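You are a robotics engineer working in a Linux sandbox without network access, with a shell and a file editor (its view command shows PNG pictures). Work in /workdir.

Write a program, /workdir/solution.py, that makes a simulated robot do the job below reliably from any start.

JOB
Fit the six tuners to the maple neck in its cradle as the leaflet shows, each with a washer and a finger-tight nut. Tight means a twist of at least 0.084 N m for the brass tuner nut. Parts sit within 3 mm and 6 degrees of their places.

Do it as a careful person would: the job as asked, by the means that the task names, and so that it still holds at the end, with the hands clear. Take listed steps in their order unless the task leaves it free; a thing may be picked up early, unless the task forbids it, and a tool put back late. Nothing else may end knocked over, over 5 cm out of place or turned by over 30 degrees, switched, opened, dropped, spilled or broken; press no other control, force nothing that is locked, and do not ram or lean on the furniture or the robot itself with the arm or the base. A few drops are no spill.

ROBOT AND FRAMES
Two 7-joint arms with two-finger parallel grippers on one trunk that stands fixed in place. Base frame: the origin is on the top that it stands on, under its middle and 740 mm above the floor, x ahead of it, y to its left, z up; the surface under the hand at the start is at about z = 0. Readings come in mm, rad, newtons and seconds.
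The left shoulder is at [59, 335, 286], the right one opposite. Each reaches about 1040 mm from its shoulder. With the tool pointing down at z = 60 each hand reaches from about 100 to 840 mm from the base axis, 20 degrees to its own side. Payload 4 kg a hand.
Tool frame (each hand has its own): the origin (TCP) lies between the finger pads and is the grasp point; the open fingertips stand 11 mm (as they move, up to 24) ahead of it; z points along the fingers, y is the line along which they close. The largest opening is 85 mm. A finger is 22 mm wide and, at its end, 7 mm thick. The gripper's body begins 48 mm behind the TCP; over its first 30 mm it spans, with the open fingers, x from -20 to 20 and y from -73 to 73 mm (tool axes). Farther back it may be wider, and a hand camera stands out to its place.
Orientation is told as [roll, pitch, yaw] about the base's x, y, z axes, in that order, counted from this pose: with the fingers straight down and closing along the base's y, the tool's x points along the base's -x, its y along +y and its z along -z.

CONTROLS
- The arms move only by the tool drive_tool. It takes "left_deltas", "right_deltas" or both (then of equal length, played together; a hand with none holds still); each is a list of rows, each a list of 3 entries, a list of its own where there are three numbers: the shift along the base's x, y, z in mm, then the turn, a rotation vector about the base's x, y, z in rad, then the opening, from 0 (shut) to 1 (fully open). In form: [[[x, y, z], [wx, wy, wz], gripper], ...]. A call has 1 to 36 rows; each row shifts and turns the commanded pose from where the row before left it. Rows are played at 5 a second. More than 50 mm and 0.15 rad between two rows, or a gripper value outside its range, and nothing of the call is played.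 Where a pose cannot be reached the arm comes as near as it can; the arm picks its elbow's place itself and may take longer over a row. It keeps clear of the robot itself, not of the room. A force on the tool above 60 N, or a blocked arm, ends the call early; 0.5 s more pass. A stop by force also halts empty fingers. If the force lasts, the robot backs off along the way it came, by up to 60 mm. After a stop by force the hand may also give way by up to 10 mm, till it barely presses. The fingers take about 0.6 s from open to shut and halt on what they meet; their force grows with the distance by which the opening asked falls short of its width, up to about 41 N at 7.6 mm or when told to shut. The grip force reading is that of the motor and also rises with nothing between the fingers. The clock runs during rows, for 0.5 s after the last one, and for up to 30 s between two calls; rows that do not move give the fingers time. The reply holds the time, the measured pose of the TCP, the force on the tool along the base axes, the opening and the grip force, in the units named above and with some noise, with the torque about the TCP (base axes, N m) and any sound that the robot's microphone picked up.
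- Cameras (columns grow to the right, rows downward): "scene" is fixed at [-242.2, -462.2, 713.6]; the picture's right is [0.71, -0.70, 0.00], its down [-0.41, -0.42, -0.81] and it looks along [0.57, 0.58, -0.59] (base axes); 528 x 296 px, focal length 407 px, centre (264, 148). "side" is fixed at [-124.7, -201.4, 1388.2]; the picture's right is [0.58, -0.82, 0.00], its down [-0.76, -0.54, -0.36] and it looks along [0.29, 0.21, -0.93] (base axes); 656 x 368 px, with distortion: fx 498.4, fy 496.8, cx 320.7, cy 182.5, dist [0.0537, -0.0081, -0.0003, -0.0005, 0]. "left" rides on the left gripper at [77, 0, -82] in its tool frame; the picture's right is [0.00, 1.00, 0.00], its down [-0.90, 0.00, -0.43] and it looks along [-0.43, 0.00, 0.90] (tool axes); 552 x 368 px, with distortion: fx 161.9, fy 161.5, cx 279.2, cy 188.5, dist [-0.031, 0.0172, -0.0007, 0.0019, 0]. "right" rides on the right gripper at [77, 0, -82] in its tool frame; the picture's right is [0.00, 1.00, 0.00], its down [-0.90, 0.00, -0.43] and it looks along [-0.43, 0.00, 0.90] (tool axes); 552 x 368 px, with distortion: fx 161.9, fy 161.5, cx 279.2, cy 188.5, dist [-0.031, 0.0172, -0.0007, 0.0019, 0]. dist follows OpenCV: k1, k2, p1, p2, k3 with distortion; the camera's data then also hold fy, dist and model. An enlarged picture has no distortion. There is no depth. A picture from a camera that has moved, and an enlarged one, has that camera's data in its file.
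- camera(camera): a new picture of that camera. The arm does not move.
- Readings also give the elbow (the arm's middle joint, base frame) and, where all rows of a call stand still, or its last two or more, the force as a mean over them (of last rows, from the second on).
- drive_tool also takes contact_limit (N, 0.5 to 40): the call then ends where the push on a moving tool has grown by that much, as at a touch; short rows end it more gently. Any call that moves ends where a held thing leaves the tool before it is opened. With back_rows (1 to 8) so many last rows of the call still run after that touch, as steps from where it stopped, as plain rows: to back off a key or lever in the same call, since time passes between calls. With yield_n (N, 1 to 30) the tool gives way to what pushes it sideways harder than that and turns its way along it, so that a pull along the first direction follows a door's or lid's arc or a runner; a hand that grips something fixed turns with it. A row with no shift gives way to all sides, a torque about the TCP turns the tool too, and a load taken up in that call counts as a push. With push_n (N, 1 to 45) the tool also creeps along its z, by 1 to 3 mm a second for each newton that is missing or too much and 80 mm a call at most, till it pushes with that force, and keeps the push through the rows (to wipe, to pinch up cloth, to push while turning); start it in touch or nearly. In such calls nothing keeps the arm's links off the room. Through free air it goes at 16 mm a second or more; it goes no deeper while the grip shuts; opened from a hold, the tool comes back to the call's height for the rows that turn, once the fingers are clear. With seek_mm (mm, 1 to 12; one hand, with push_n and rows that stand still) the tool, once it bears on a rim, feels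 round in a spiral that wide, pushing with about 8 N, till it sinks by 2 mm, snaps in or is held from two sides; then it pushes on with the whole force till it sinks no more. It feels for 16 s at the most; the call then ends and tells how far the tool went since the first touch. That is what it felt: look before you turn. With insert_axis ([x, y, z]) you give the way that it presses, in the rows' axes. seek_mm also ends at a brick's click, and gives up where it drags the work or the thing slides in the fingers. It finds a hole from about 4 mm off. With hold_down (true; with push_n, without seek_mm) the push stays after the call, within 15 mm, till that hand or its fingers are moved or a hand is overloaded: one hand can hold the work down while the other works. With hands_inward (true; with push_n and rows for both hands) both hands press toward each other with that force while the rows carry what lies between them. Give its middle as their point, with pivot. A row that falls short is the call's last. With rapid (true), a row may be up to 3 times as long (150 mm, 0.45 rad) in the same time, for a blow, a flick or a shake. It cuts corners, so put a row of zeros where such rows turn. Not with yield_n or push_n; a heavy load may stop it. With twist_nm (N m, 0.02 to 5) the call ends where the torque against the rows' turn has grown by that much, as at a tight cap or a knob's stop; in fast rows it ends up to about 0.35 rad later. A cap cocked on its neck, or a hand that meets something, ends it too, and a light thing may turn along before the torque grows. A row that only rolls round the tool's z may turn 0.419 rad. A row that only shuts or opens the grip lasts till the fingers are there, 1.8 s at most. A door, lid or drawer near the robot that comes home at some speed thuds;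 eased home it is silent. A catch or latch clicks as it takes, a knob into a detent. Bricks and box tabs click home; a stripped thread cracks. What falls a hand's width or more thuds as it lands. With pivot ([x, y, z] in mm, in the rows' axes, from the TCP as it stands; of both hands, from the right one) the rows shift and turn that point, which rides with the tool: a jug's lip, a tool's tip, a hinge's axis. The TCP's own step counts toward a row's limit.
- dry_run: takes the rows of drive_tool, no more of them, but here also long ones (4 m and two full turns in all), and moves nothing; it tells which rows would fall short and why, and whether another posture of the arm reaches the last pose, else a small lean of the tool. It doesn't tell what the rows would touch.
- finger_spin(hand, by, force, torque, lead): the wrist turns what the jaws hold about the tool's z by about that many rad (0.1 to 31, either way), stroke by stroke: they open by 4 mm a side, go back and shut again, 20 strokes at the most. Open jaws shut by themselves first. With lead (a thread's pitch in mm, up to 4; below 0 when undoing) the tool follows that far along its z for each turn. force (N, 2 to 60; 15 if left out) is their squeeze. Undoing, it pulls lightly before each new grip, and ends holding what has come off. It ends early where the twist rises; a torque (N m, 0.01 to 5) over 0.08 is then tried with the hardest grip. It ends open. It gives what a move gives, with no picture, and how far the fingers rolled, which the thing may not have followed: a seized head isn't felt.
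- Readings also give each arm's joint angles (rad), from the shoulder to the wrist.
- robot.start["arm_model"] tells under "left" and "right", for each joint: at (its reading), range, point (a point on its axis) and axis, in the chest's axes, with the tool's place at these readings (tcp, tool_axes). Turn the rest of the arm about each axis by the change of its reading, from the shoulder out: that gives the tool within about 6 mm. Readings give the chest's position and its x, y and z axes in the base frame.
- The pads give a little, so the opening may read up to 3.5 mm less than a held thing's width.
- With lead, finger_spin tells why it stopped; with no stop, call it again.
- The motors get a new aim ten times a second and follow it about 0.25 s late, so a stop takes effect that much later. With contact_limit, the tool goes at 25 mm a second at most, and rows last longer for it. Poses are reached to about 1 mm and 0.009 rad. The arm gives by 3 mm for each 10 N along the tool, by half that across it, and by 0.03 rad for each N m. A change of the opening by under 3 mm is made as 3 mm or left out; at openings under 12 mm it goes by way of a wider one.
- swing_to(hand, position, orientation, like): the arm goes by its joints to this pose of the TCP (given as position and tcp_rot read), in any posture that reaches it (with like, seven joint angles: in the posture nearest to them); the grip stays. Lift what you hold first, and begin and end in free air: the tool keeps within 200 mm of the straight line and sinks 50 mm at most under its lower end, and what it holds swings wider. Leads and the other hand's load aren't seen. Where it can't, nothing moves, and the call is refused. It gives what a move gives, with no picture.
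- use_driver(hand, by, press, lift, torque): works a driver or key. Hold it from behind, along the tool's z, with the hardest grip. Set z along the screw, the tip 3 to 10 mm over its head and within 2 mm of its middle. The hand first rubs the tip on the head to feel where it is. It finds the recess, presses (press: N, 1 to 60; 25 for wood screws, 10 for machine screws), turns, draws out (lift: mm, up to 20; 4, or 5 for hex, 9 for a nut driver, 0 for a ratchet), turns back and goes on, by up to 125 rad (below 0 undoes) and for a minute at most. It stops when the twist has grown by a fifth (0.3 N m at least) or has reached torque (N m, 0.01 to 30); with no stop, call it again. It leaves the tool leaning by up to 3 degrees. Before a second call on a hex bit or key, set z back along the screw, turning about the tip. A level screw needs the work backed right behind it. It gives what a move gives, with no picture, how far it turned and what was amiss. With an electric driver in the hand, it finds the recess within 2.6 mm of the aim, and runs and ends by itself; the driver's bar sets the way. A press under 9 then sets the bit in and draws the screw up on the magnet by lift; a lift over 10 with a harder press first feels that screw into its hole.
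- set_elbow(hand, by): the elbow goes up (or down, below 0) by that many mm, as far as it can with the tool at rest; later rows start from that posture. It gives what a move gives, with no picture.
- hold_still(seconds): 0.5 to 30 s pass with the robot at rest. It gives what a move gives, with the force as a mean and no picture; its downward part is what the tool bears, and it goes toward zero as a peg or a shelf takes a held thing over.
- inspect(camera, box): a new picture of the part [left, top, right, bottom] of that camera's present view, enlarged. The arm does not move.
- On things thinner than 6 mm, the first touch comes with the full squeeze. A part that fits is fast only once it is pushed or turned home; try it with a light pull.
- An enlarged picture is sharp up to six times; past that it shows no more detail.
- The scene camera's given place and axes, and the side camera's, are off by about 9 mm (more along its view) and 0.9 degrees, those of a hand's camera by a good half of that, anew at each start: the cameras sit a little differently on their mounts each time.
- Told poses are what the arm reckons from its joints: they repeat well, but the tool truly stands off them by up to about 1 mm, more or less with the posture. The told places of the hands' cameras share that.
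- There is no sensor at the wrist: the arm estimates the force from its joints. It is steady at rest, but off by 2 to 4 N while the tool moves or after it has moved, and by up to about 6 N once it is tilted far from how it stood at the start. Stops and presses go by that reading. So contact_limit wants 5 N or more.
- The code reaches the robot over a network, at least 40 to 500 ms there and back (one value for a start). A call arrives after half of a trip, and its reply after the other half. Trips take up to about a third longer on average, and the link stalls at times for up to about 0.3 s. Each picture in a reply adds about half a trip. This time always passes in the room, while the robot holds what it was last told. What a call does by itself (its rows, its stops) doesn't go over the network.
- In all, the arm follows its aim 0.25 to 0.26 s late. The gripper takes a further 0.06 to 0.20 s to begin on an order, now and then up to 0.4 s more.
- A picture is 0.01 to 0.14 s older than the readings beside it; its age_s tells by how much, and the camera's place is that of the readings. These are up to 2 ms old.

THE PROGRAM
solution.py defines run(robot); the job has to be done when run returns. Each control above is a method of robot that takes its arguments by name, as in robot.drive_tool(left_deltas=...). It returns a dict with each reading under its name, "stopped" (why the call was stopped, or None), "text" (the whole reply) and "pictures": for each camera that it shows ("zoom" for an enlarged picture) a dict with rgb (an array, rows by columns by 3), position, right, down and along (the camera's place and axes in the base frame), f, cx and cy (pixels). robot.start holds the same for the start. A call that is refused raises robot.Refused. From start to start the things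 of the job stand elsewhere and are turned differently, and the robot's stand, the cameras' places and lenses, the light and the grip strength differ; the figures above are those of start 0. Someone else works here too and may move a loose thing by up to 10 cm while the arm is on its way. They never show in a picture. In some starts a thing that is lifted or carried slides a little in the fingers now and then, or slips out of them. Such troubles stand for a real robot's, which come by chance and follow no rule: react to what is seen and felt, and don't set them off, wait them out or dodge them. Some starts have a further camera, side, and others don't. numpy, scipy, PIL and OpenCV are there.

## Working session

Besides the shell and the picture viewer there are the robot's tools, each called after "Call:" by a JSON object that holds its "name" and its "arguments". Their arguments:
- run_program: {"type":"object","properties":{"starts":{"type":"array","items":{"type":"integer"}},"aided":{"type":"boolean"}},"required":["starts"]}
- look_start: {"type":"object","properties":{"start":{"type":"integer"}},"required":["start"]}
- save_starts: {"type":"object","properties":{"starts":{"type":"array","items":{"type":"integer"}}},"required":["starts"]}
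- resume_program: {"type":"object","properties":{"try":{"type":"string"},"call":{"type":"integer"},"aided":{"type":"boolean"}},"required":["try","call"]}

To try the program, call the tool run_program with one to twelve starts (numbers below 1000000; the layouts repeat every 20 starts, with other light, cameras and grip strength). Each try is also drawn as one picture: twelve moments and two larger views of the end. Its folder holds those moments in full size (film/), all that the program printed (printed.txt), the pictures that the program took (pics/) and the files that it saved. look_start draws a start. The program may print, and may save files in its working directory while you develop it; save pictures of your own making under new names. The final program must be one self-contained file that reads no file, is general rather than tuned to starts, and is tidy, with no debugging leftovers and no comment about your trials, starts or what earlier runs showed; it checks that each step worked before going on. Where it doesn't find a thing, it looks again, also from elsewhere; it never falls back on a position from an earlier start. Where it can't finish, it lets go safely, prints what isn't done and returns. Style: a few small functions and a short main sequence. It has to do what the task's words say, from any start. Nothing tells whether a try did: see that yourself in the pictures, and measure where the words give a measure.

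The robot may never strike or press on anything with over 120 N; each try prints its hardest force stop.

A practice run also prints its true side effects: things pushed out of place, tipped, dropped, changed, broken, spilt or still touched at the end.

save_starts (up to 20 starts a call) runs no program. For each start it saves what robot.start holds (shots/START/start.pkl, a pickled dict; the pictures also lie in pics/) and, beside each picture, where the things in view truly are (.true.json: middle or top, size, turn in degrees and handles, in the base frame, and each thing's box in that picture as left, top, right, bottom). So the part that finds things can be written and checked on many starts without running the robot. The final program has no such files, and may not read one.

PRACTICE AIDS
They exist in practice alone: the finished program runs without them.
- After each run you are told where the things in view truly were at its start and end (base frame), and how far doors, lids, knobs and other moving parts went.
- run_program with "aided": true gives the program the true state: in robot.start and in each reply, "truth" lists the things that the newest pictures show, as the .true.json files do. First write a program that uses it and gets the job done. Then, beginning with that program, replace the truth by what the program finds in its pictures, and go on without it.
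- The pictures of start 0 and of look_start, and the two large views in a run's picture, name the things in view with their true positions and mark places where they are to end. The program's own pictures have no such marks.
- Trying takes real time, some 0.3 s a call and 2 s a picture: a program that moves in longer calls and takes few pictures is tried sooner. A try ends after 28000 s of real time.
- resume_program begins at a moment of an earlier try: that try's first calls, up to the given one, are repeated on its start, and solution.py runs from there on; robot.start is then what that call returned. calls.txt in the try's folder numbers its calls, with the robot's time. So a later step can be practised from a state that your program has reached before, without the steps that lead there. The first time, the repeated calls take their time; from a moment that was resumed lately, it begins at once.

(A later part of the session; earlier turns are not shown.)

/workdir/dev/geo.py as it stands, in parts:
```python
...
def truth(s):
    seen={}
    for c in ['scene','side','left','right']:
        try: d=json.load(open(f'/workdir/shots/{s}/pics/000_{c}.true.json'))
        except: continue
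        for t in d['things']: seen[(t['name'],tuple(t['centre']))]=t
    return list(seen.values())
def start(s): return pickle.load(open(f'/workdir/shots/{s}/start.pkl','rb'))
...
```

View /workdir/view/a.png

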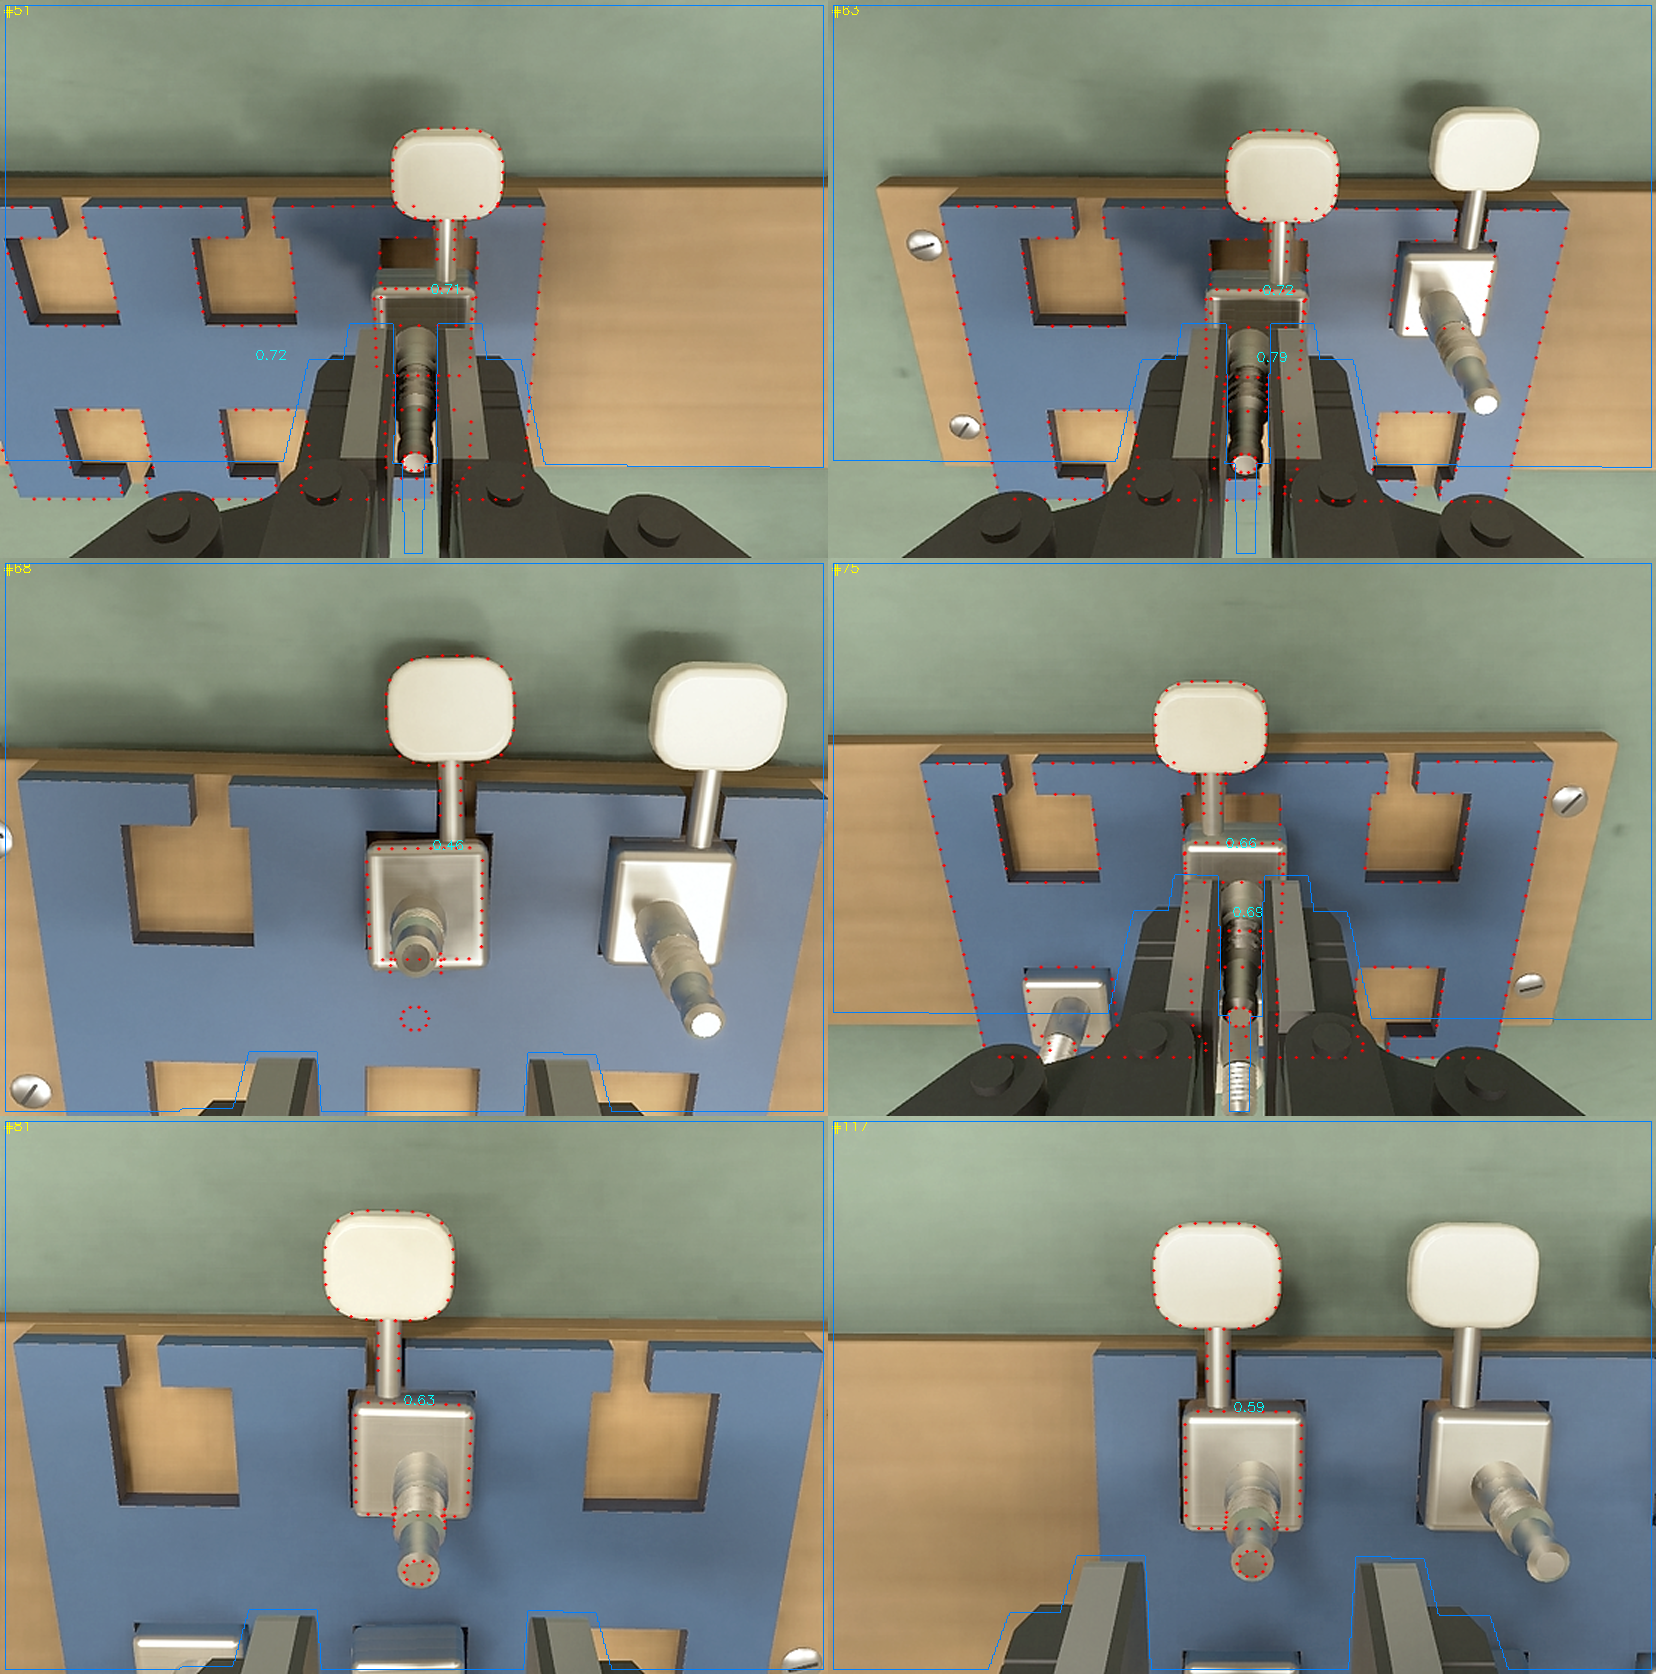

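```bash
cd /workdir; cat dev/geo.py | head -30; python3 - <<'E'
import sys; sys.path.insert(0,'dev')
import pickle, numpy as np, json, glob
from geo import *
N=pickle.load(open('dev/nestfit.pkl','rb'))
print(type(N)); 
for k in list(N)[:20] if isinstance(N,dict) else range(len(N)): print(k,N[k])
print(truth(0))
E
```

```text
import numpy as np, cv2, pickle, json
def axes(p): return np.array([p['right'],p['down'],p['along']],float)
def project(p,P):
    q=(np.asarray(P,float)-p['position'])@axes(p).T
    x,y=q[...,0]/q[...,2],q[...,1]/q[...,2]
    if 'dist' in p:
        k1,k2,p1,p2,k3=p['dist']; r2=x*x+y*y; s=1+k1*r2+k2*r2*r2+k3*r2**3
        x,y=x*s+2*p1*x*y+p2*(r2+2*x*x),y*s+p1*(r2+2*y*y)+2*p2*x*y
    return np.stack([p['f']*x+p['cx'],p.get('fy',p['f'])*y+p['cy']],-1),q[...,2]
def ortho(p,x0,x1,y0,y1,z,res):
    # picture with up=+x, left=+y
    X,Y=np.meshgrid(np.arange(x1,x0,-res),np.arange(y1,y0,-res),indexing='ij')
    uv,d=project(p,np.stack([X,Y,np.full_like(X,z)],-1))
    uv[d<1]=-99
    return cv2.remap(p['rgb'],uv[...,0].astype('f4')-.5,uv[...,1].astype('f4')-.5,cv2.INTER_LINEAR),X,Y
def truth(s):
    seen={}
    for c in ['scene','side','left','right']:
        try: d=json.load(open(f'/workdir/shots/{s}/pics/000_{c}.true.json'))
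        except: continue
        for t in d['things']: seen[(t['name'],tuple(t['centre']))]=t
    return list(seen.values())
def start(s): return pickle.load(open(f'/workdir/shots/{s}/start.pkl','rb'))
def grid(p,x0,x1,y0,y1,z,res=0.125,step=10):
    im,X,Y=ortho(p,float(x0),x1,float(y0),y1,z,res); im=im[...,::-1].copy()
    for x in range(int(np.ceil(x0/step))*step,int(x1),step):
        r=int((x1-x)/res); cv2.line(im,(0,r),(12,r),(0,255,255),1); cv2.putText(im,str(x),(14,r+4),0,.35,(0,255,255),1)
        for y in range(int(np.ceil(y0/step))*step,int(y1),step): cv2.circle(im,(int((y1-y)/res),r),1,(0,0,255),-1)
    for y in range(int(np.ceil(y0/step))*step,int(y1),step):
        c=int((y1-y)/res); cv2.line(im,(c,0),(c,12),(0,255,255),1); cv2.putText(im,str(y),(c-10,24),0,.35,(0,255,255),1)
<class 'dict'>
('005_start11', 'left') (array([ 42.00002633,  24.01655532,  21.99264507,  23.01246421,
         4.50740202,   6.8220649 ,  43.04974077, -67.55150308,
        69.54613284]), array([2.07209264e+02, 1.95659767e+02, 2.00012904e+01, 9.16846978e-05]), array([-1.69166674, -1.4649827 , -3.37702124,  0.55408735, -0.97892418,
       -0.65886855]), [({'position': array([283.2, 194.2, 249.5]), 'right': array([-8.672e-01,  4.979e-01,  8.000e-04]), 'down': array([0.449 , 0.7814, 0.4334]), 'along': array([ 0.2152,  0.3762, -0.9012]), 'f': 559.6, 'cx': 64.7, 'cy': 574.4, 'age_s': 0.047, 'rgb': array([[[139, 149, 127],
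        [141, 152, 129],
        [142, 152, 130],
        ...,
        [151, 162, 138],
        [151, 162, 139],
        [149, 160, 136]],

       [[140, 152, 128],
        [143, 154, 131],
        [141, 151, 129],
        ...,
        [153, 165, 140],
        [152, 164, 139],
        [150, 161, 138]],

       [[139, 150, 126],
        [142, 153, 129],
        [141, 151, 129],
        ...,
        [153, 165, 139],
        [152, 165, 140],
        [150, 162, 138]],

       ...,

       [[124, 134, 112],
        [124, 134, 112],
        [124, 134, 112],
        ...,
        [132, 142, 120],
        [133, 144, 121],
        [133, 143, 121]],

       [[123, 134, 112],
        [124, 134, 111],
        [124, 133, 112],
        ...,
        [132, 144, 120],
        [133, 144, 120],
        [129, 141, 118]],

       [[127, 139, 116],
        [124, 135, 114],
        [123, 134, 113],
        ...,
        [131, 142, 119],
        [130, 140, 118],
        [130, 142, 119]]], shape=(372, 552, 3), dtype=uint8), 'gain': array([0.91603053, 1.        , 0.94117647])}, (array([[  69.04858783,   74.51558632],
       [  73.35622772,   84.60918797],
       [  77.83045621,   94.48880397],
       [  82.1157679 ,  104.31423619],
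       [  86.42069959,  113.99556778],
       [ 101.12699982,  116.84845691],
       [ 119.56858692,   90.1573708 ],
       [ 132.2938865 ,   81.03546408],
       [ 145.24820694,   71.94279213],
       [ 158.30152864,   62.6914037 ],
       [ 176.44628309,   68.94538962],
       [ 182.28441594,   84.18875373],
       [ 187.9186085 ,   99.20086014],
       [ 193.46535296,  113.94579208],
       [ 186.86191125,  136.62440853],
       [ 174.22494936,  145.09995252],
       [ 161.91878169,  153.78645694],
       [ 149.15301303,  161.5103549 ],
       [ 131.74181909,  157.65574979],
       [ 126.38653304,  144.95298914],
       [ 110.63261541,  139.05215362],
       [ 108.81208935,  164.41031427],
       [ 116.66329315,  182.36219259],
       [ 124.51770547,  199.8430913 ],
       [ 132.06264187,  217.00668188],
       [ 139.51749669,  233.77046672],
       [ 156.43052579,  244.30274895],
       [ 174.34604638,  221.68871571],
       [ 186.38532816,  213.98565668],
       [ 198.52456457,  206.17375864],
       [ 210.86386783,  198.40558558],
       [ 227.478403  ,  203.79036387],
       [ 232.45396397,  216.73061479],
       [ 237.24288577,  229.49980464],
       [ 241.9571281 ,  242.0614885 ],
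       [ 235.16339976,  261.28600701],
       [ 223.28960865,  268.59113518],
       [ 211.51819807,  275.80833531],
       [ 199.82973727,  282.90928893],
       [ 183.66806013,  279.35141233],
       [ 178.75725066,  268.62852161],
       [ 164.70025343,  263.45007818],
       [ 162.33720301,  285.07769984],
       [ 169.09397908,  300.44997709],
       [ 175.65493814,  315.53594117],
       [ 182.17306909,  330.27912439],
       [ 188.56293195,  344.72814706],
       [ 203.9382563 ,  353.69375187],
       [ 221.23901359,  334.24804548],
       [ 232.77892334,  327.89341739],
       [ 244.12616256,  320.96483739],
       [ 255.7659429 ,  314.29309211],
       [ 270.98649821,  318.98040013],
       [ 275.35871559,  330.07190594],
       [ 279.41220114,  341.09104628],
       [ 283.53564378,  351.89529667],
       [ 276.55247497,  368.17136636],
       [ 267.06183423,  377.6165665 ],
       [ 255.38311534,  382.88521664],
       [ 243.39569802,  387.36525313],
       [ 225.41514987,  385.333387  ],
       [ 222.61071569,  375.44247708],
       [ 210.80824483,  369.72747354],
       [ 208.00192267,  386.13640695],
       [ 208.861449  ,  398.73783741],
       [ 218.52317835,  407.24268829],
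       [ 218.55293184,  419.81509585],
       [ 228.47168574,  427.81894883],
       [ 249.71394589,  432.19050806],
       [ 265.02945947,  416.8264463 ],
       [ 283.6559215 ,  406.97815342],
       [ 303.60650629,  398.93251505],
       [ 322.03574858,  387.37754727],
       [ 343.40435854,  380.60193131],
       [ 362.27584758,  368.46933953],
       [ 382.45560196,  358.04755621],
       [ 402.61503416,  346.84649978],
       [ 423.23845406,  335.75044018],
       [ 440.21697785,  312.50857433],
       [ 437.35284907,  300.17611246],
       [ 434.11937144,  287.72020835],
       [ 430.85226728,  275.04764771],
       [ 427.88815176,  262.06479216],
       [ 413.49567274,  254.71968284],
       [ 406.34551917,  272.03412649],
       [ 409.22738521,  282.86394222],
       [ 399.4709746 ,  300.38116533],
       [ 387.06008234,  307.2038107 ],
       [ 374.72221052,  313.88628846],
       [ 362.64837904,  320.77640731],
       [ 347.05644778,  316.416769  ],
       [ 344.24581426,  304.76431164],
       [ 340.53527848,  293.20864629],
       [ 335.52649801,  281.87492706],
       [ 344.37397081,  262.76542764],
       [ 356.90660887,  255.43395586],
       [ 369.79161802,  248.42723216],
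       [ 382.55307926,  240.92293369],
       [ 408.86431627,  236.21841108],
       [ 415.25608994,  212.18448161],
       [ 409.94572299,  195.13290722],
       [ 405.34355905,  177.48640334],
       [ 401.4363125 ,  159.23460211],
       [ 396.18999618,  140.89391653],
       [ 379.72176996,  129.01338981],
       [ 372.18159623,  149.05537011],
       [ 375.66306704,  161.68318286],
       [ 365.51748303,  182.10496395],
       [ 352.36002144,  190.18283255],
       [ 339.31019999,  198.13911333],
       [ 326.38711281,  206.00970657],
       [ 309.86649955,  200.67861113],
       [ 305.18860114,  187.56464139],
       [ 300.71770898,  174.13608725],
       [ 296.72755778,  160.29744358],
       [ 304.99378554,  138.17280348],
       [ 318.28099659,  129.4738863 ],
       [ 331.83536263,  120.88208697],
       [ 345.53698823,  112.20497163],
       [ 373.6725119 ,  106.21759547],
       [ 379.77235411,   78.98022891],
       [ 374.35078784,   58.67036065],
       [ 368.92391554,   37.8366175 ],
       [ 363.42775741,   16.47641589],
       [ 359.94311795,   -5.97357959],
       [ 339.10077307,  -20.4543976 ],
       [ 332.04612244,    4.23443917],
       [ 336.13933615,   19.2000705 ],
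       [ 325.52082987,   43.09140411],
       [ 311.60281538,   52.85371648],
       [ 297.01950875,   61.29175645],
       [ 283.87232996,   71.54265267],
       [ 265.75578765,   65.29745083],
       [ 260.25023685,   49.82633483],
       [ 255.06054735,   33.9353977 ],
       [ 250.22669961,   17.60280631],
       [ 259.08959154,   -7.95963034],
       [ 273.34084311,  -18.21379558],
       [ 288.27985335,  -27.84767558],
       [ 300.39517905,  -41.81370444],
       [ 333.92171674,  -44.71552359],
       [ 344.17241626,  -67.91903778],
       [ 337.07705104,  -78.80576076],
       [ 336.96128996,  -91.6795778 ],
       [ 334.84767051, -104.20058131],
       [ 328.70849292, -115.84286182],
       [ 297.63830859, -112.02050726],
       [ 272.23172192,  -92.72579366],
       [ 250.67231127,  -69.28909517],
       [ 224.07235636,  -53.72416555],
       [ 202.13260287,  -32.85305749],
       [ 175.32557833,  -19.55900689],
       [ 151.51523613,   -3.15577974],
       [ 130.02496251,   15.46675627],
       [ 107.67912017,   32.03078518],
       [  85.89199861,   48.47824341]]), array([[-0.91442612,  0.40475285],
       [-0.91442612,  0.40475285],
       [-0.91442612,  0.40475285],
       [-0.91442612,  0.40475285],
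       [-0.91442612,  0.40475285],
       [ 0.57580232,  0.81758895],
       [ 0.57886767,  0.8154215 ],
       [ 0.57886767,  0.8154215 ],
       [ 0.57886767,  0.8154215 ],
       [ 0.57886767,  0.8154215 ],
       [-0.93544909,  0.35346144],
       [-0.93544909,  0.35346144],
       [-0.93544909,  0.35346144],
       [-0.93544909,  0.35346144],
       [-0.5571964 , -0.83038074],
       [-0.5571964 , -0.83038074],
       [-0.5571964 , -0.83038074],
       [-0.5571964 , -0.83038074],
       [ 0.9198364 , -0.39230217],
       [ 0.9198364 , -0.39230217],
       [-0.56885798, -0.82243577],
       [-0.91442612,  0.40475285],
       [-0.91442612,  0.40475285],
       [-0.91442612,  0.40475285],
       [-0.91442612,  0.40475285],
       [-0.91442612,  0.40475285],
       [ 0.53598126,  0.84422988],
       [ 0.53872727,  0.84248023],
       [ 0.53872727,  0.84248023],
       [ 0.53872727,  0.84248023],
       [ 0.53872727,  0.84248023],
       [-0.93544909,  0.35346144],
       [-0.93544909,  0.35346144],
       [-0.93544909,  0.35346144],
       [-0.93544909,  0.35346144],
       [-0.51932253, -0.85457832],
       [-0.51932253, -0.85457832],
       [-0.51932253, -0.85457832],
       [-0.51932253, -0.85457832],
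       [ 0.9198364 , -0.39230217],
       [ 0.9198364 , -0.39230217],
       [-0.52976209, -0.84814629],
       [-0.91442612,  0.40475285],
       [-0.91442612,  0.40475285],
       [-0.91442612,  0.40475285],
       [-0.91442612,  0.40475285],
       [-0.91442612,  0.40475285],
       [ 0.50033825,  0.86583003],
       [ 0.50279526,  0.86440553],
       [ 0.50279526,  0.86440553],
       [ 0.50279526,  0.86440553],
       [ 0.50279526,  0.86440553],
       [-0.93544909,  0.35346144],
       [-0.93544909,  0.35346144],
       [-0.93544909,  0.35346144],
       [-0.93544909,  0.35346144],
       [-0.48543185, -0.87427451],
       [-0.48543185, -0.87427451],
       [-0.48543185, -0.87427451],
       [-0.48543185, -0.87427451],
       [ 0.9198364 , -0.39230217],
       [ 0.9198364 , -0.39230217],
       [-0.49477356, -0.86902194],
       [-0.91442612,  0.40475285],
       [-0.91442612,  0.40475285],
       [-0.91442612,  0.40475285],
       [-0.91442612,  0.40475285],
       [-0.91442612,  0.40475285],
       [ 0.47322079,  0.88094386],
       [ 0.47322079,  0.88094386],
       [ 0.47322079,  0.88094386],
       [ 0.47322079,  0.88094386],
       [ 0.47322079,  0.88094386],
       [ 0.47322079,  0.88094386],
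       [ 0.47322079,  0.88094386],
       [ 0.47322079,  0.88094386],
       [ 0.47322079,  0.88094386],
       [ 0.47322079,  0.88094386],
       [ 0.9675856 , -0.25254329],
       [ 0.9675856 , -0.25254329],
       [ 0.9675856 , -0.25254329],
       [ 0.9675856 , -0.25254329],
       [ 0.9675856 , -0.25254329],
       [-0.49477356, -0.86902194],
       [-0.96367056,  0.26709373],
       [-0.96367056,  0.26709373],
       [-0.48543185, -0.87427451],
       [-0.48543185, -0.87427451],
       [-0.48543185, -0.87427451],
       [-0.48543185, -0.87427451],
       [ 0.95079933, -0.30980741],
       [ 0.95079933, -0.30980741],
       [ 0.95079933, -0.30980741],
       [ 0.95079933, -0.30980741],
       [ 0.50279526,  0.86440553],
       [ 0.50279526,  0.86440553],
       [ 0.50279526,  0.86440553],
       [ 0.50279526,  0.86440553],
       [ 0.50033825,  0.86583003],
       [ 0.9675856 , -0.25254329],
       [ 0.9675856 , -0.25254329],
       [ 0.9675856 , -0.25254329],
       [ 0.9675856 , -0.25254329],
       [ 0.9675856 , -0.25254329],
       [-0.52976209, -0.84814629],
       [-0.96367056,  0.26709373],
       [-0.96367056,  0.26709373],
       [-0.51932253, -0.85457832],
       [-0.51932253, -0.85457832],
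       [-0.51932253, -0.85457832],
       [-0.51932253, -0.85457832],
       [ 0.95079933, -0.30980741],
       [ 0.95079933, -0.30980741],
       [ 0.95079933, -0.30980741],
       [ 0.95079933, -0.30980741],
       [ 0.53872727,  0.84248023],
       [ 0.53872727,  0.84248023],
       [ 0.53872727,  0.84248023],
       [ 0.53872727,  0.84248023],
       [ 0.53598126,  0.84422988],
       [ 0.9675856 , -0.25254329],
       [ 0.9675856 , -0.25254329],
       [ 0.9675856 , -0.25254329],
       [ 0.9675856 , -0.25254329],
       [ 0.9675856 , -0.25254329],
       [-0.56885798, -0.82243577],
       [-0.96367056,  0.26709373],
       [-0.96367056,  0.26709373],
       [-0.5571964 , -0.83038074],
       [-0.5571964 , -0.83038074],
       [-0.5571964 , -0.83038074],
       [-0.5571964 , -0.83038074],
       [ 0.95079933, -0.30980741],
       [ 0.95079933, -0.30980741],
       [ 0.95079933, -0.30980741],
       [ 0.95079933, -0.30980741],
       [ 0.57886767,  0.8154215 ],
       [ 0.57886767,  0.8154215 ],
       [ 0.57886767,  0.8154215 ],
       [ 0.57886767,  0.8154215 ],
       [ 0.57580232,  0.81758895],
       [ 0.9675856 , -0.25254329],
       [ 0.9675856 , -0.25254329],
       [ 0.9675856 , -0.25254329],
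       [ 0.9675856 , -0.25254329],
       [ 0.9675856 , -0.25254329],
       [-0.59372149, -0.80467061],
       [-0.59372149, -0.80467061],
       [-0.59372149, -0.80467061],
       [-0.59372149, -0.80467061],
       [-0.59372149, -0.80467061],
       [-0.59372149, -0.80467061],
       [-0.59372149, -0.80467061],
       [-0.59372149, -0.80467061],
       [-0.59372149, -0.80467061],
       [-0.59372149, -0.80467061]]), array([ 0.44583094,  0.5064769 ,  0.48322892,  0.45663196,  0.47149792,
< truncated lines 394-35952 >
...63.24633918],
       [327.476811  , 246.19233004],
       [329.848573  , 233.44728314],
       [332.07236953, 220.49082678],
       [334.26255664, 207.33875921],
       [348.58891124, 199.28254215],
       [361.26849475, 204.43508977],
       [374.06463546, 209.11313383],
       [386.66266562, 214.10877488],
       [397.12765568, 230.97414942],
       [393.86466948, 242.46259725],
       [401.87768889, 258.45812937],
       [415.70594884, 245.3292157 ],
       [419.41772577, 228.38222631],
       [423.33696974, 211.14771117],
       [427.17470734, 193.55216113],
       [431.29789859, 175.66704823],
       [424.81240059, 152.67302821],
       [399.09064108, 152.7903092 ],
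       [386.10453344, 147.4804753 ],
       [373.06674966, 142.10884463],
       [360.00716487, 136.60126433],
       [349.95028712, 117.14755423],
       [352.59493539, 102.51140939],
       [355.08401224,  87.6198189 ],
       [357.78815358,  72.53160851],
       [373.09377604,  63.17834415],
       [386.62792532,  69.06281651],
       [400.15311038,  74.7703129 ],
       [413.54956108,  80.58336465],
       [424.68597992,  99.48723719],
       [421.14093285, 112.7157559 ],
       [429.33227969, 130.96975444],
       [443.65999262, 119.5590249 ],
       [447.23823734, 103.89382301],
       [450.75173584,  87.94699663],
       [454.23233374,  71.71903805],
       [457.90374449,  55.25273752],
       [438.65708363,  28.20741772],
       [415.40865773,  17.80801324],
       [391.92372195,   7.36314944],
       [368.31629361,  -3.39529584],
       [344.47358116, -14.21839972],
       [320.37789795, -25.07426349],
       [296.46207896, -36.95847951],
       [271.31181234, -46.65472016],
       [245.94459372, -56.49211819],
       [221.467929  , -69.00522838],
       [190.44716815, -59.94379959],
       [189.17889725, -41.60545348],
       [188.54356838, -23.5280244 ],
       [188.33539102,  -5.72108067],
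       [187.63449061,  11.74458865],
       [197.90757037,  33.98200313],
       [211.05637584,  24.34231688],
       [212.41178268,   9.76550757],
       [228.36800131,   1.36207074],
       [242.74015285,   7.42455126],
       [256.97044526,  13.60468416],
       [271.18837142,  19.60042836],
       [282.80398187,  41.1587472 ],
       [280.26178888,  56.65462671],
       [279.18379604,  72.10509484],
       [277.45482068,  87.23257649],
       [261.61938851,  96.22191611],
       [247.9685665 ,  90.51827304],
       [234.1538001 ,  85.01054689],
       [220.35234841,  79.26567419],
       [195.93011318,  57.98483043],
       [182.6052595 ,  73.86285108],
       [180.96196081,  93.66514956],
       [178.22226491, 112.98162823],
       [177.6788241 , 132.10479785],
       [175.37225489, 150.70771354],
       [184.92404709, 174.1475422 ],
       [197.18047833, 165.17476775],
       [198.42231526, 152.55142914],
       [213.33638926, 145.25595105],
       [226.76322085, 150.49068559],
       [239.9432613 , 156.14942617],
       [253.20032462, 161.41989799],
       [264.6010601 , 179.97922734],
       [262.82126658, 193.48931483],
       [261.0482025 , 206.80492092],
       [258.47695096, 219.82246837],
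       [244.95701346, 227.78231725],
       [232.15208106, 222.84434595],
       [219.27204211, 217.91554326],
       [206.33147667, 212.95663712],
       [183.38256329, 194.4989023 ],
       [171.26084407, 208.15223656],
       [169.33064762, 225.34545093],
       [167.98937307, 242.27010859],
       [166.47688567, 258.87003072],
       [165.17749677, 275.18641128],
       [174.09380797, 295.05743512],
       [185.19176861, 287.84998806],
       [186.34135425, 276.81337471],
       [200.13693401, 270.7280624 ],
       [212.79373325, 275.12935353],
       [225.30501842, 279.74007253],
       [237.7121107 , 284.45082967],
       [247.58666365, 300.84885381],
       [246.86577128, 312.80005537],
       [245.57663179, 324.51482993],
       [243.6662574 , 335.98926824],
       [230.3808249 , 342.88250163],
       [218.32129741, 338.58269446],
       [206.20228559, 334.27561885],
       [194.04294952, 329.90713795],
       [172.46205673, 313.59806156],
       [161.4801489 , 317.77972246],
       [160.98998377, 325.46109893],
       [160.54121874, 333.07860874],
       [159.18459795, 340.55210452],
       [158.86761149, 348.04868187],
       [178.51114163, 363.14407493],
       [198.79572897, 370.22167151],
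       [219.24819648, 376.34036984],
       [239.33458172, 383.01140895],
       [258.25231662, 392.50340652],
       [278.31582679, 398.29506078],
       [298.73646667, 402.61556853],
       [317.69365829, 410.60407075],
       [335.93829559, 420.1481502 ],
       [354.51509901, 428.30673188]]), array([[ 0.97631903,  0.21633574],
       [ 0.97631903,  0.21633574],
       [ 0.97631903,  0.21633574],
       [ 0.97631903,  0.21633574],
       [ 0.97631903,  0.21633574],
       [ 0.3415012 , -0.93988134],
       [ 0.3402084 , -0.94035006],
       [ 0.3402084 , -0.94035006],
       [ 0.3402084 , -0.94035006],
       [ 0.3402084 , -0.94035006],
       [ 0.98539137,  0.17030514],
       [ 0.98539137,  0.17030514],
       [ 0.98539137,  0.17030514],
       [ 0.98539137,  0.17030514],
       [-0.34981562,  0.93681857],
       [-0.34981562,  0.93681857],
       [-0.34981562,  0.93681857],
       [-0.34981562,  0.93681857],
       [-0.97876772, -0.20497256],
       [-0.97876772, -0.20497256],
       [-0.34450775,  0.93878347],
       [ 0.97631903,  0.21633574],
       [ 0.97631903,  0.21633574],
       [ 0.97631903,  0.21633574],
       [ 0.97631903,  0.21633574],
       [ 0.97631903,  0.21633574],
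       [ 0.36041282, -0.9327929 ],
       [ 0.3589661 , -0.9333506 ],
       [ 0.3589661 , -0.9333506 ],
       [ 0.3589661 , -0.9333506 ],
       [ 0.3589661 , -0.9333506 ],
       [ 0.98539137,  0.17030514],
       [ 0.98539137,  0.17030514],
       [ 0.98539137,  0.17030514],
       [ 0.98539137,  0.17030514],
       [-0.36972964,  0.92913938],
       [-0.36972964,  0.92913938],
       [-0.36972964,  0.92913938],
       [-0.36972964,  0.92913938],
       [-0.97876772, -0.20497256],
       [-0.97876772, -0.20497256],
       [-0.36377935,  0.93148515],
       [ 0.97631903,  0.21633574],
       [ 0.97631903,  0.21633574],
       [ 0.97631903,  0.21633574],
       [ 0.97631903,  0.21633574],
       [ 0.97631903,  0.21633574],
       [ 0.3816351 , -0.92431307],
       [ 0.3800078 , -0.92498328],
       [ 0.3800078 , -0.92498328],
       [ 0.3800078 , -0.92498328],
       [ 0.3800078 , -0.92498328],
       [ 0.98539137,  0.17030514],
       [ 0.98539137,  0.17030514],
       [ 0.98539137,  0.17030514],
       [ 0.98539137,  0.17030514],
       [-0.39212952,  0.91991002],
       [-0.39212952,  0.91991002],
       [-0.39212952,  0.91991002],
       [-0.39212952,  0.91991002],
       [-0.97876772, -0.20497256],
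       [-0.97876772, -0.20497256],
       [-0.38542424,  0.92273948],
       [ 0.97631903,  0.21633574],
       [ 0.97631903,  0.21633574],
       [ 0.97631903,  0.21633574],
       [ 0.97631903,  0.21633574],
       [ 0.97631903,  0.21633574],
       [ 0.40161452, -0.91580881],
       [ 0.40161452, -0.91580881],
       [ 0.40161452, -0.91580881],
       [ 0.40161452, -0.91580881],
       [ 0.40161452, -0.91580881],
       [ 0.40161452, -0.91580881],
       [ 0.40161452, -0.91580881],
       [ 0.40161452, -0.91580881],
       [ 0.40161452, -0.91580881],
       [ 0.40161452, -0.91580881],
       [-0.99637686, -0.08504795],
       [-0.99637686, -0.08504795],
       [-0.99637686, -0.08504795],
       [-0.99637686, -0.08504795],
       [-0.99637686, -0.08504795],
       [-0.38542424,  0.92273948],
       [ 0.99528835,  0.09695928],
       [ 0.99528835,  0.09695928],
       [-0.39212952,  0.91991002],
       [-0.39212952,  0.91991002],
       [-0.39212952,  0.91991002],
       [-0.39212952,  0.91991002],
       [-0.99116478, -0.13263628],
       [-0.99116478, -0.13263628],
       [-0.99116478, -0.13263628],
       [-0.99116478, -0.13263628],
       [ 0.3800078 , -0.92498328],
       [ 0.3800078 , -0.92498328],
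       [ 0.3800078 , -0.92498328],
       [ 0.3800078 , -0.92498328],
       [ 0.3816351 , -0.92431307],
       [-0.99637686, -0.08504795],
       [-0.99637686, -0.08504795],
       [-0.99637686, -0.08504795],
       [-0.99637686, -0.08504795],
       [-0.99637686, -0.08504795],
       [-0.36377935,  0.93148515],
       [ 0.99528835,  0.09695928],
       [ 0.99528835,  0.09695928],
       [-0.36972964,  0.92913938],
       [-0.36972964,  0.92913938],
       [-0.36972964,  0.92913938],
       [-0.36972964,  0.92913938],
       [-0.99116478, -0.13263628],
       [-0.99116478, -0.13263628],
       [-0.99116478, -0.13263628],
       [-0.99116478, -0.13263628],
       [ 0.3589661 , -0.9333506 ],
       [ 0.3589661 , -0.9333506 ],
       [ 0.3589661 , -0.9333506 ],
       [ 0.3589661 , -0.9333506 ],
       [ 0.36041282, -0.9327929 ],
       [-0.99637686, -0.08504795],
       [-0.99637686, -0.08504795],
       [-0.99637686, -0.08504795],
       [-0.99637686, -0.08504795],
       [-0.99637686, -0.08504795],
       [-0.34450775,  0.93878347],
       [ 0.99528835,  0.09695928],
       [ 0.99528835,  0.09695928],
       [-0.34981562,  0.93681857],
       [-0.34981562,  0.93681857],
       [-0.34981562,  0.93681857],
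       [-0.34981562,  0.93681857],
       [-0.99116478, -0.13263628],
       [-0.99116478, -0.13263628],
       [-0.99116478, -0.13263628],
       [-0.99116478, -0.13263628],
       [ 0.3402084 , -0.94035006],
       [ 0.3402084 , -0.94035006],
       [ 0.3402084 , -0.94035006],
       [ 0.3402084 , -0.94035006],
       [ 0.3415012 , -0.93988134],
       [-0.99637686, -0.08504795],
       [-0.99637686, -0.08504795],
       [-0.99637686, -0.08504795],
       [-0.99637686, -0.08504795],
       [-0.99637686, -0.08504795],
       [-0.33422114,  0.94249468],
       [-0.33422114,  0.94249468],
       [-0.33422114,  0.94249468],
       [-0.33422114,  0.94249468],
       [-0.33422114,  0.94249468],
       [-0.33422114,  0.94249468],
       [-0.33422114,  0.94249468],
       [-0.33422114,  0.94249468],
       [-0.33422114,  0.94249468],
       [-0.33422114,  0.94249468]]), array([ 0.        ,  0.        , -0.        , -0.        , -0.        ,
        0.        ,  0.        ,  0.        , -0.        ,  0.        ,
        0.651248  ,  0.61028004,  0.6901512 ,  0.6365787 ,  0.39863706,
        0.2818883 ,  0.27356303,  0.29503763,  0.2958905 ,  0.26723593,
        0.        ,  0.5019651 ,  0.51656246,  0.53080636,  0.5265045 ,
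        0.5228077 ,  0.6062575 ,  0.6128497 ,  0.6618574 ,  0.6024281 ,
        0.64355636,  0.61343867,  0.6157539 ,  0.642529  ,  0.61611587,
        0.38089442,  0.30980837,  0.28611255,  0.33940607,  0.26282614,
        0.2524628 ,  0.29412067,  0.4811201 ,  0.4843552 ,  0.52516323,
        0.51454294,  0.5390353 ,  0.38863865,  0.41722357,  0.4066834 ,
        0.39560527,  0.42647478,  0.5812073 ,  0.6160595 ,  0.5585743 ,
        0.63228923,  0.52968377,  0.55908   ,  0.5178945 ,  0.5515753 ,
        0.28465277,  0.25334662,  0.5788009 ,  0.5154309 ,  0.5372992 ,
        0.53762996,  0.5443913 ,  0.50201213,  0.36657518,  0.39120495,
        0.39678353,  0.        ,  0.        ,  0.        ,  0.        ,
        0.        ,  0.        , -0.        ,  0.        ,  0.        ,
        0.        ,  0.        ,  0.17345667,  0.5074512 ,  0.673473  ,
        0.52107114,  0.        ,  0.5083321 ,  0.51817137,  0.53442806,
        0.27490515,  0.27894336,  0.23487937,  0.25123328,  0.4260921 ,
        0.3792253 ,  0.3639974 ,  0.42255896,  0.32958233,  0.1498766 ,
        0.13770473,  0.1358813 ,  0.15119898,  0.15976906,  0.26902622,
        0.65366375,  0.5590854 ,  0.41936094,  0.3066507 ,  0.2877156 ,
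        0.30758828,  0.29673547,  0.25110543,  0.2512412 ,  0.27769825,
        0.644253  ,  0.6207711 ,  0.61701596,  0.5854496 ,  0.6170806 ,
        0.15447807,  0.15259278,  0.171687  ,  0.13787484,  0.20863044,
        0.23650134,  0.6849278 ,  0.63200784,  0.4385723 ,  0.26371187,
        0.25965196,  0.27815223,  0.25665808,  0.23756939,  0.2413702 ,
        0.29179853,  0.64244336,  0.60490716,  0.5796978 ,  0.5901439 ,
        0.5553378 ,  0.14748096,  0.1429472 ,  0.12655604,  0.15754366,
        0.1373589 ,  0.26843876,  0.        ,  0.        ,  0.        ,
        0.        ,  0.        , -0.        ,  0.        ,  0.        ,
        0.        ], dtype=float32)))])
[{'name': 'fretted maple neck', 'centre': [415.0, 75.0, 15.0], 'size': [619.0, 78.0, 30.0], 'yaw': -89.0, 'tilt': 0, 'foot_top_z': [0.0, 30.0], 'box': [229, 114, 512, 152]}, {'name': 'bass side tuner', 'centre': [321.0, 302.0, 22.0], 'size': [26.0, 53.0, 44.0], 'yaw': -135.0, 'tilt': 0, 'foot_top_z': [0.0, 45.0], 'box': [470, 68, 536, 100]}, {'name': 'tuner washer', 'centre': [296.0, 123.0, 21.0], 'size': [16.0, 16.0, 2.0], 'yaw': -93.0, 'tilt': 0, 'foot_top_z': [20.0, 22.0], 'box': [402, 67, 412, 78]}, {'name': 'bass side tuner', 'centre': [321.0, 428.0, 22.0], 'size': [26.0, 53.0, 44.0], 'yaw': -177.0, 'tilt': 0, 'foot_top_z': [0.0, 45.0], 'box': [545, 62, 643, 90]}, {'name': 'tuner washer', 'centre': [294.0, 83.0, 21.0], 'size': [16.0, 16.0, 2.0], 'yaw': -93.0, 'tilt': 0, 'foot_top_z': [20.0, 22.0], 'box': [382, 67, 391, 77]}, {'name': 'bass side tuner', 'centre': [175.0, 526.0, 22.0], 'size': [26.0, 53.0, 44.0], 'yaw': -33.0, 'tilt': 0, 'foot_top_z': [0.0, 45.0]}, {'name': 'tuner washer', 'centre': [292.0, 43.0, 21.0], 'size': [16.0, 16.0, 2.0], 'yaw': -93.0, 'tilt': 0, 'foot_top_z': [20.0, 22.0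], 'box': [361, 66, 371, 76]}, {'name': 'treble side tuner', 'centre': [291.0, 615.0, 22.0], 'size': [26.0, 53.0, 44.0], 'yaw': -121.0, 'tilt': 0, 'foot_top_z': [0.0, 45.0]}, {'name': 'tuner washer', 'centre': [290.0, 3.0, 21.0], 'size': [16.0, 16.0, 2.0], 'yaw': -93.0, 'tilt': 0, 'foot_top_z': [20.0, 22.0], 'box': [341, 65, 350, 75]}, {'name': 'treble side tuner', 'centre': [264.0, 557.0, 22.0], 'size': [26.0, 53.0, 44.0], 'yaw': -76.0, 'tilt': 0, 'foot_top_z': [0.0, 45.0]}, {'name': 'tuner washer', 'centre': [288.0, -37.0, 21.0], 'size': [16.0, 16.0, 2.0], 'yaw': -93.0, 'tilt': 0, 'foot_top_z': [20.0, 22.0], 'box': [320, 63, 329, 74]}, {'name': 'treble side tuner', 'centre': [129.0, 399.0, 22.0], 'size': [26.0, 53.0, 44.0], 'yaw': -150.0, 'tilt': 0, 'foot_top_z': [0.0, 45.0]}, {'name': 'tuner washer', 'centre': [286.0, -77.0, 21.0], 'size': [16.0, 16.0, 2.0], 'yaw': -93.0, 'tilt': 0, 'foot_top_z': [20.0, 22.0], 'box': [299, 62, 308, 73]}, {'name': 'brass tuner nut', 'centre': [338.0, 121.0, 23.0], 'size': [13.0, 15.0, 6.0], 'yaw': -93.0, 'tilt': 0, 'foot_top_z': [20.0, 26.0], 'box': [395, 93, 405, 102]}, {'name': 'brass tuner nut', 'centre': [336.0, 81.0, 23.0], 'size': [13.0, 15.0, 6.0], 'yaw': -93.0, 'tilt': 0, 'foot_top_z': [20.0, 26.0], 'box': [376, 93, 385, 101]}, {'name': 'brass tuner nut', 'centre': [334.0, 41.0, 23.0], 'size': [13.0, 15.0, 6.0], 'yaw': -93.0, 'tilt': 0, 'foot_top_z': [20.0, 26.0], 'box': [357, 92, 365, 100]}]
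```

```bash
cd /workdir; python3 - <<'E' | cut -c1-200 | head -30
import sys; sys.path.insert(0,'dev')
import numpy as np
from geo import *
for s in range(20):
    T=truth(s); n=[t for t in T if 'neck' in t['name']]
    w=np.array([t['centre'] for t in T if 'washer' in t['name']])
    print(s,n[0]['centre'][:2] if n else None,n[0]['yaw'] if n else None,len(w),w.mean(0)[:2].round() if len(w) else '', 'side' in start(s)['pictures'])
E
```

```text
0 [415.0, 75.0] -89.0 6 [291.  23.] True
1 [419.0, 314.0] -89.0 6 [284. 268.] True
2 [371.0, 273.0] -91.0 6 [244. 340.] True
3 [467.0, 45.0] -88.0 6 [346. -20.] True
4 [412.0, 358.0] -90.0 6 [293. 277.] True
5 [462.0, -28.0] -90.0 6 [334.  -7.] True
6 [465.0, 113.0] -89.0 6 [340.  74.] True
7 [471.0, -26.0] -89.0 6 [340. -39.] True
8 [424.0, 68.0] -90.0 6 [302.  26.] True
9 [434.0, 30.0] -90.0 6 [312.   2.] True
10 [370.0, 343.0] -88.0 6 [239. 373.] True
11 [429.0, -26.0] -90.0 6 [297. -68.] True
12 [433.0, 85.0] -90.0 6 [307. -12.] True
13 [370.0, 331.0] -91.0 6 [246. 300.] True
14 [379.0, 406.0] -91.0 6 [250. 320.] True
15 [481.0, 158.0] -89.0 6 [350.  44.] True
16 [369.0, 312.0] -90.0 6 [248. 360.] True
17 [417.0, 298.0] -90.0 6 [294. 265.] True
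18 [428.0, 382.0] -89.0 6 [302. 319.] True
19 [433.0, -19.0] -90.0 6 [306.  32.] True
```

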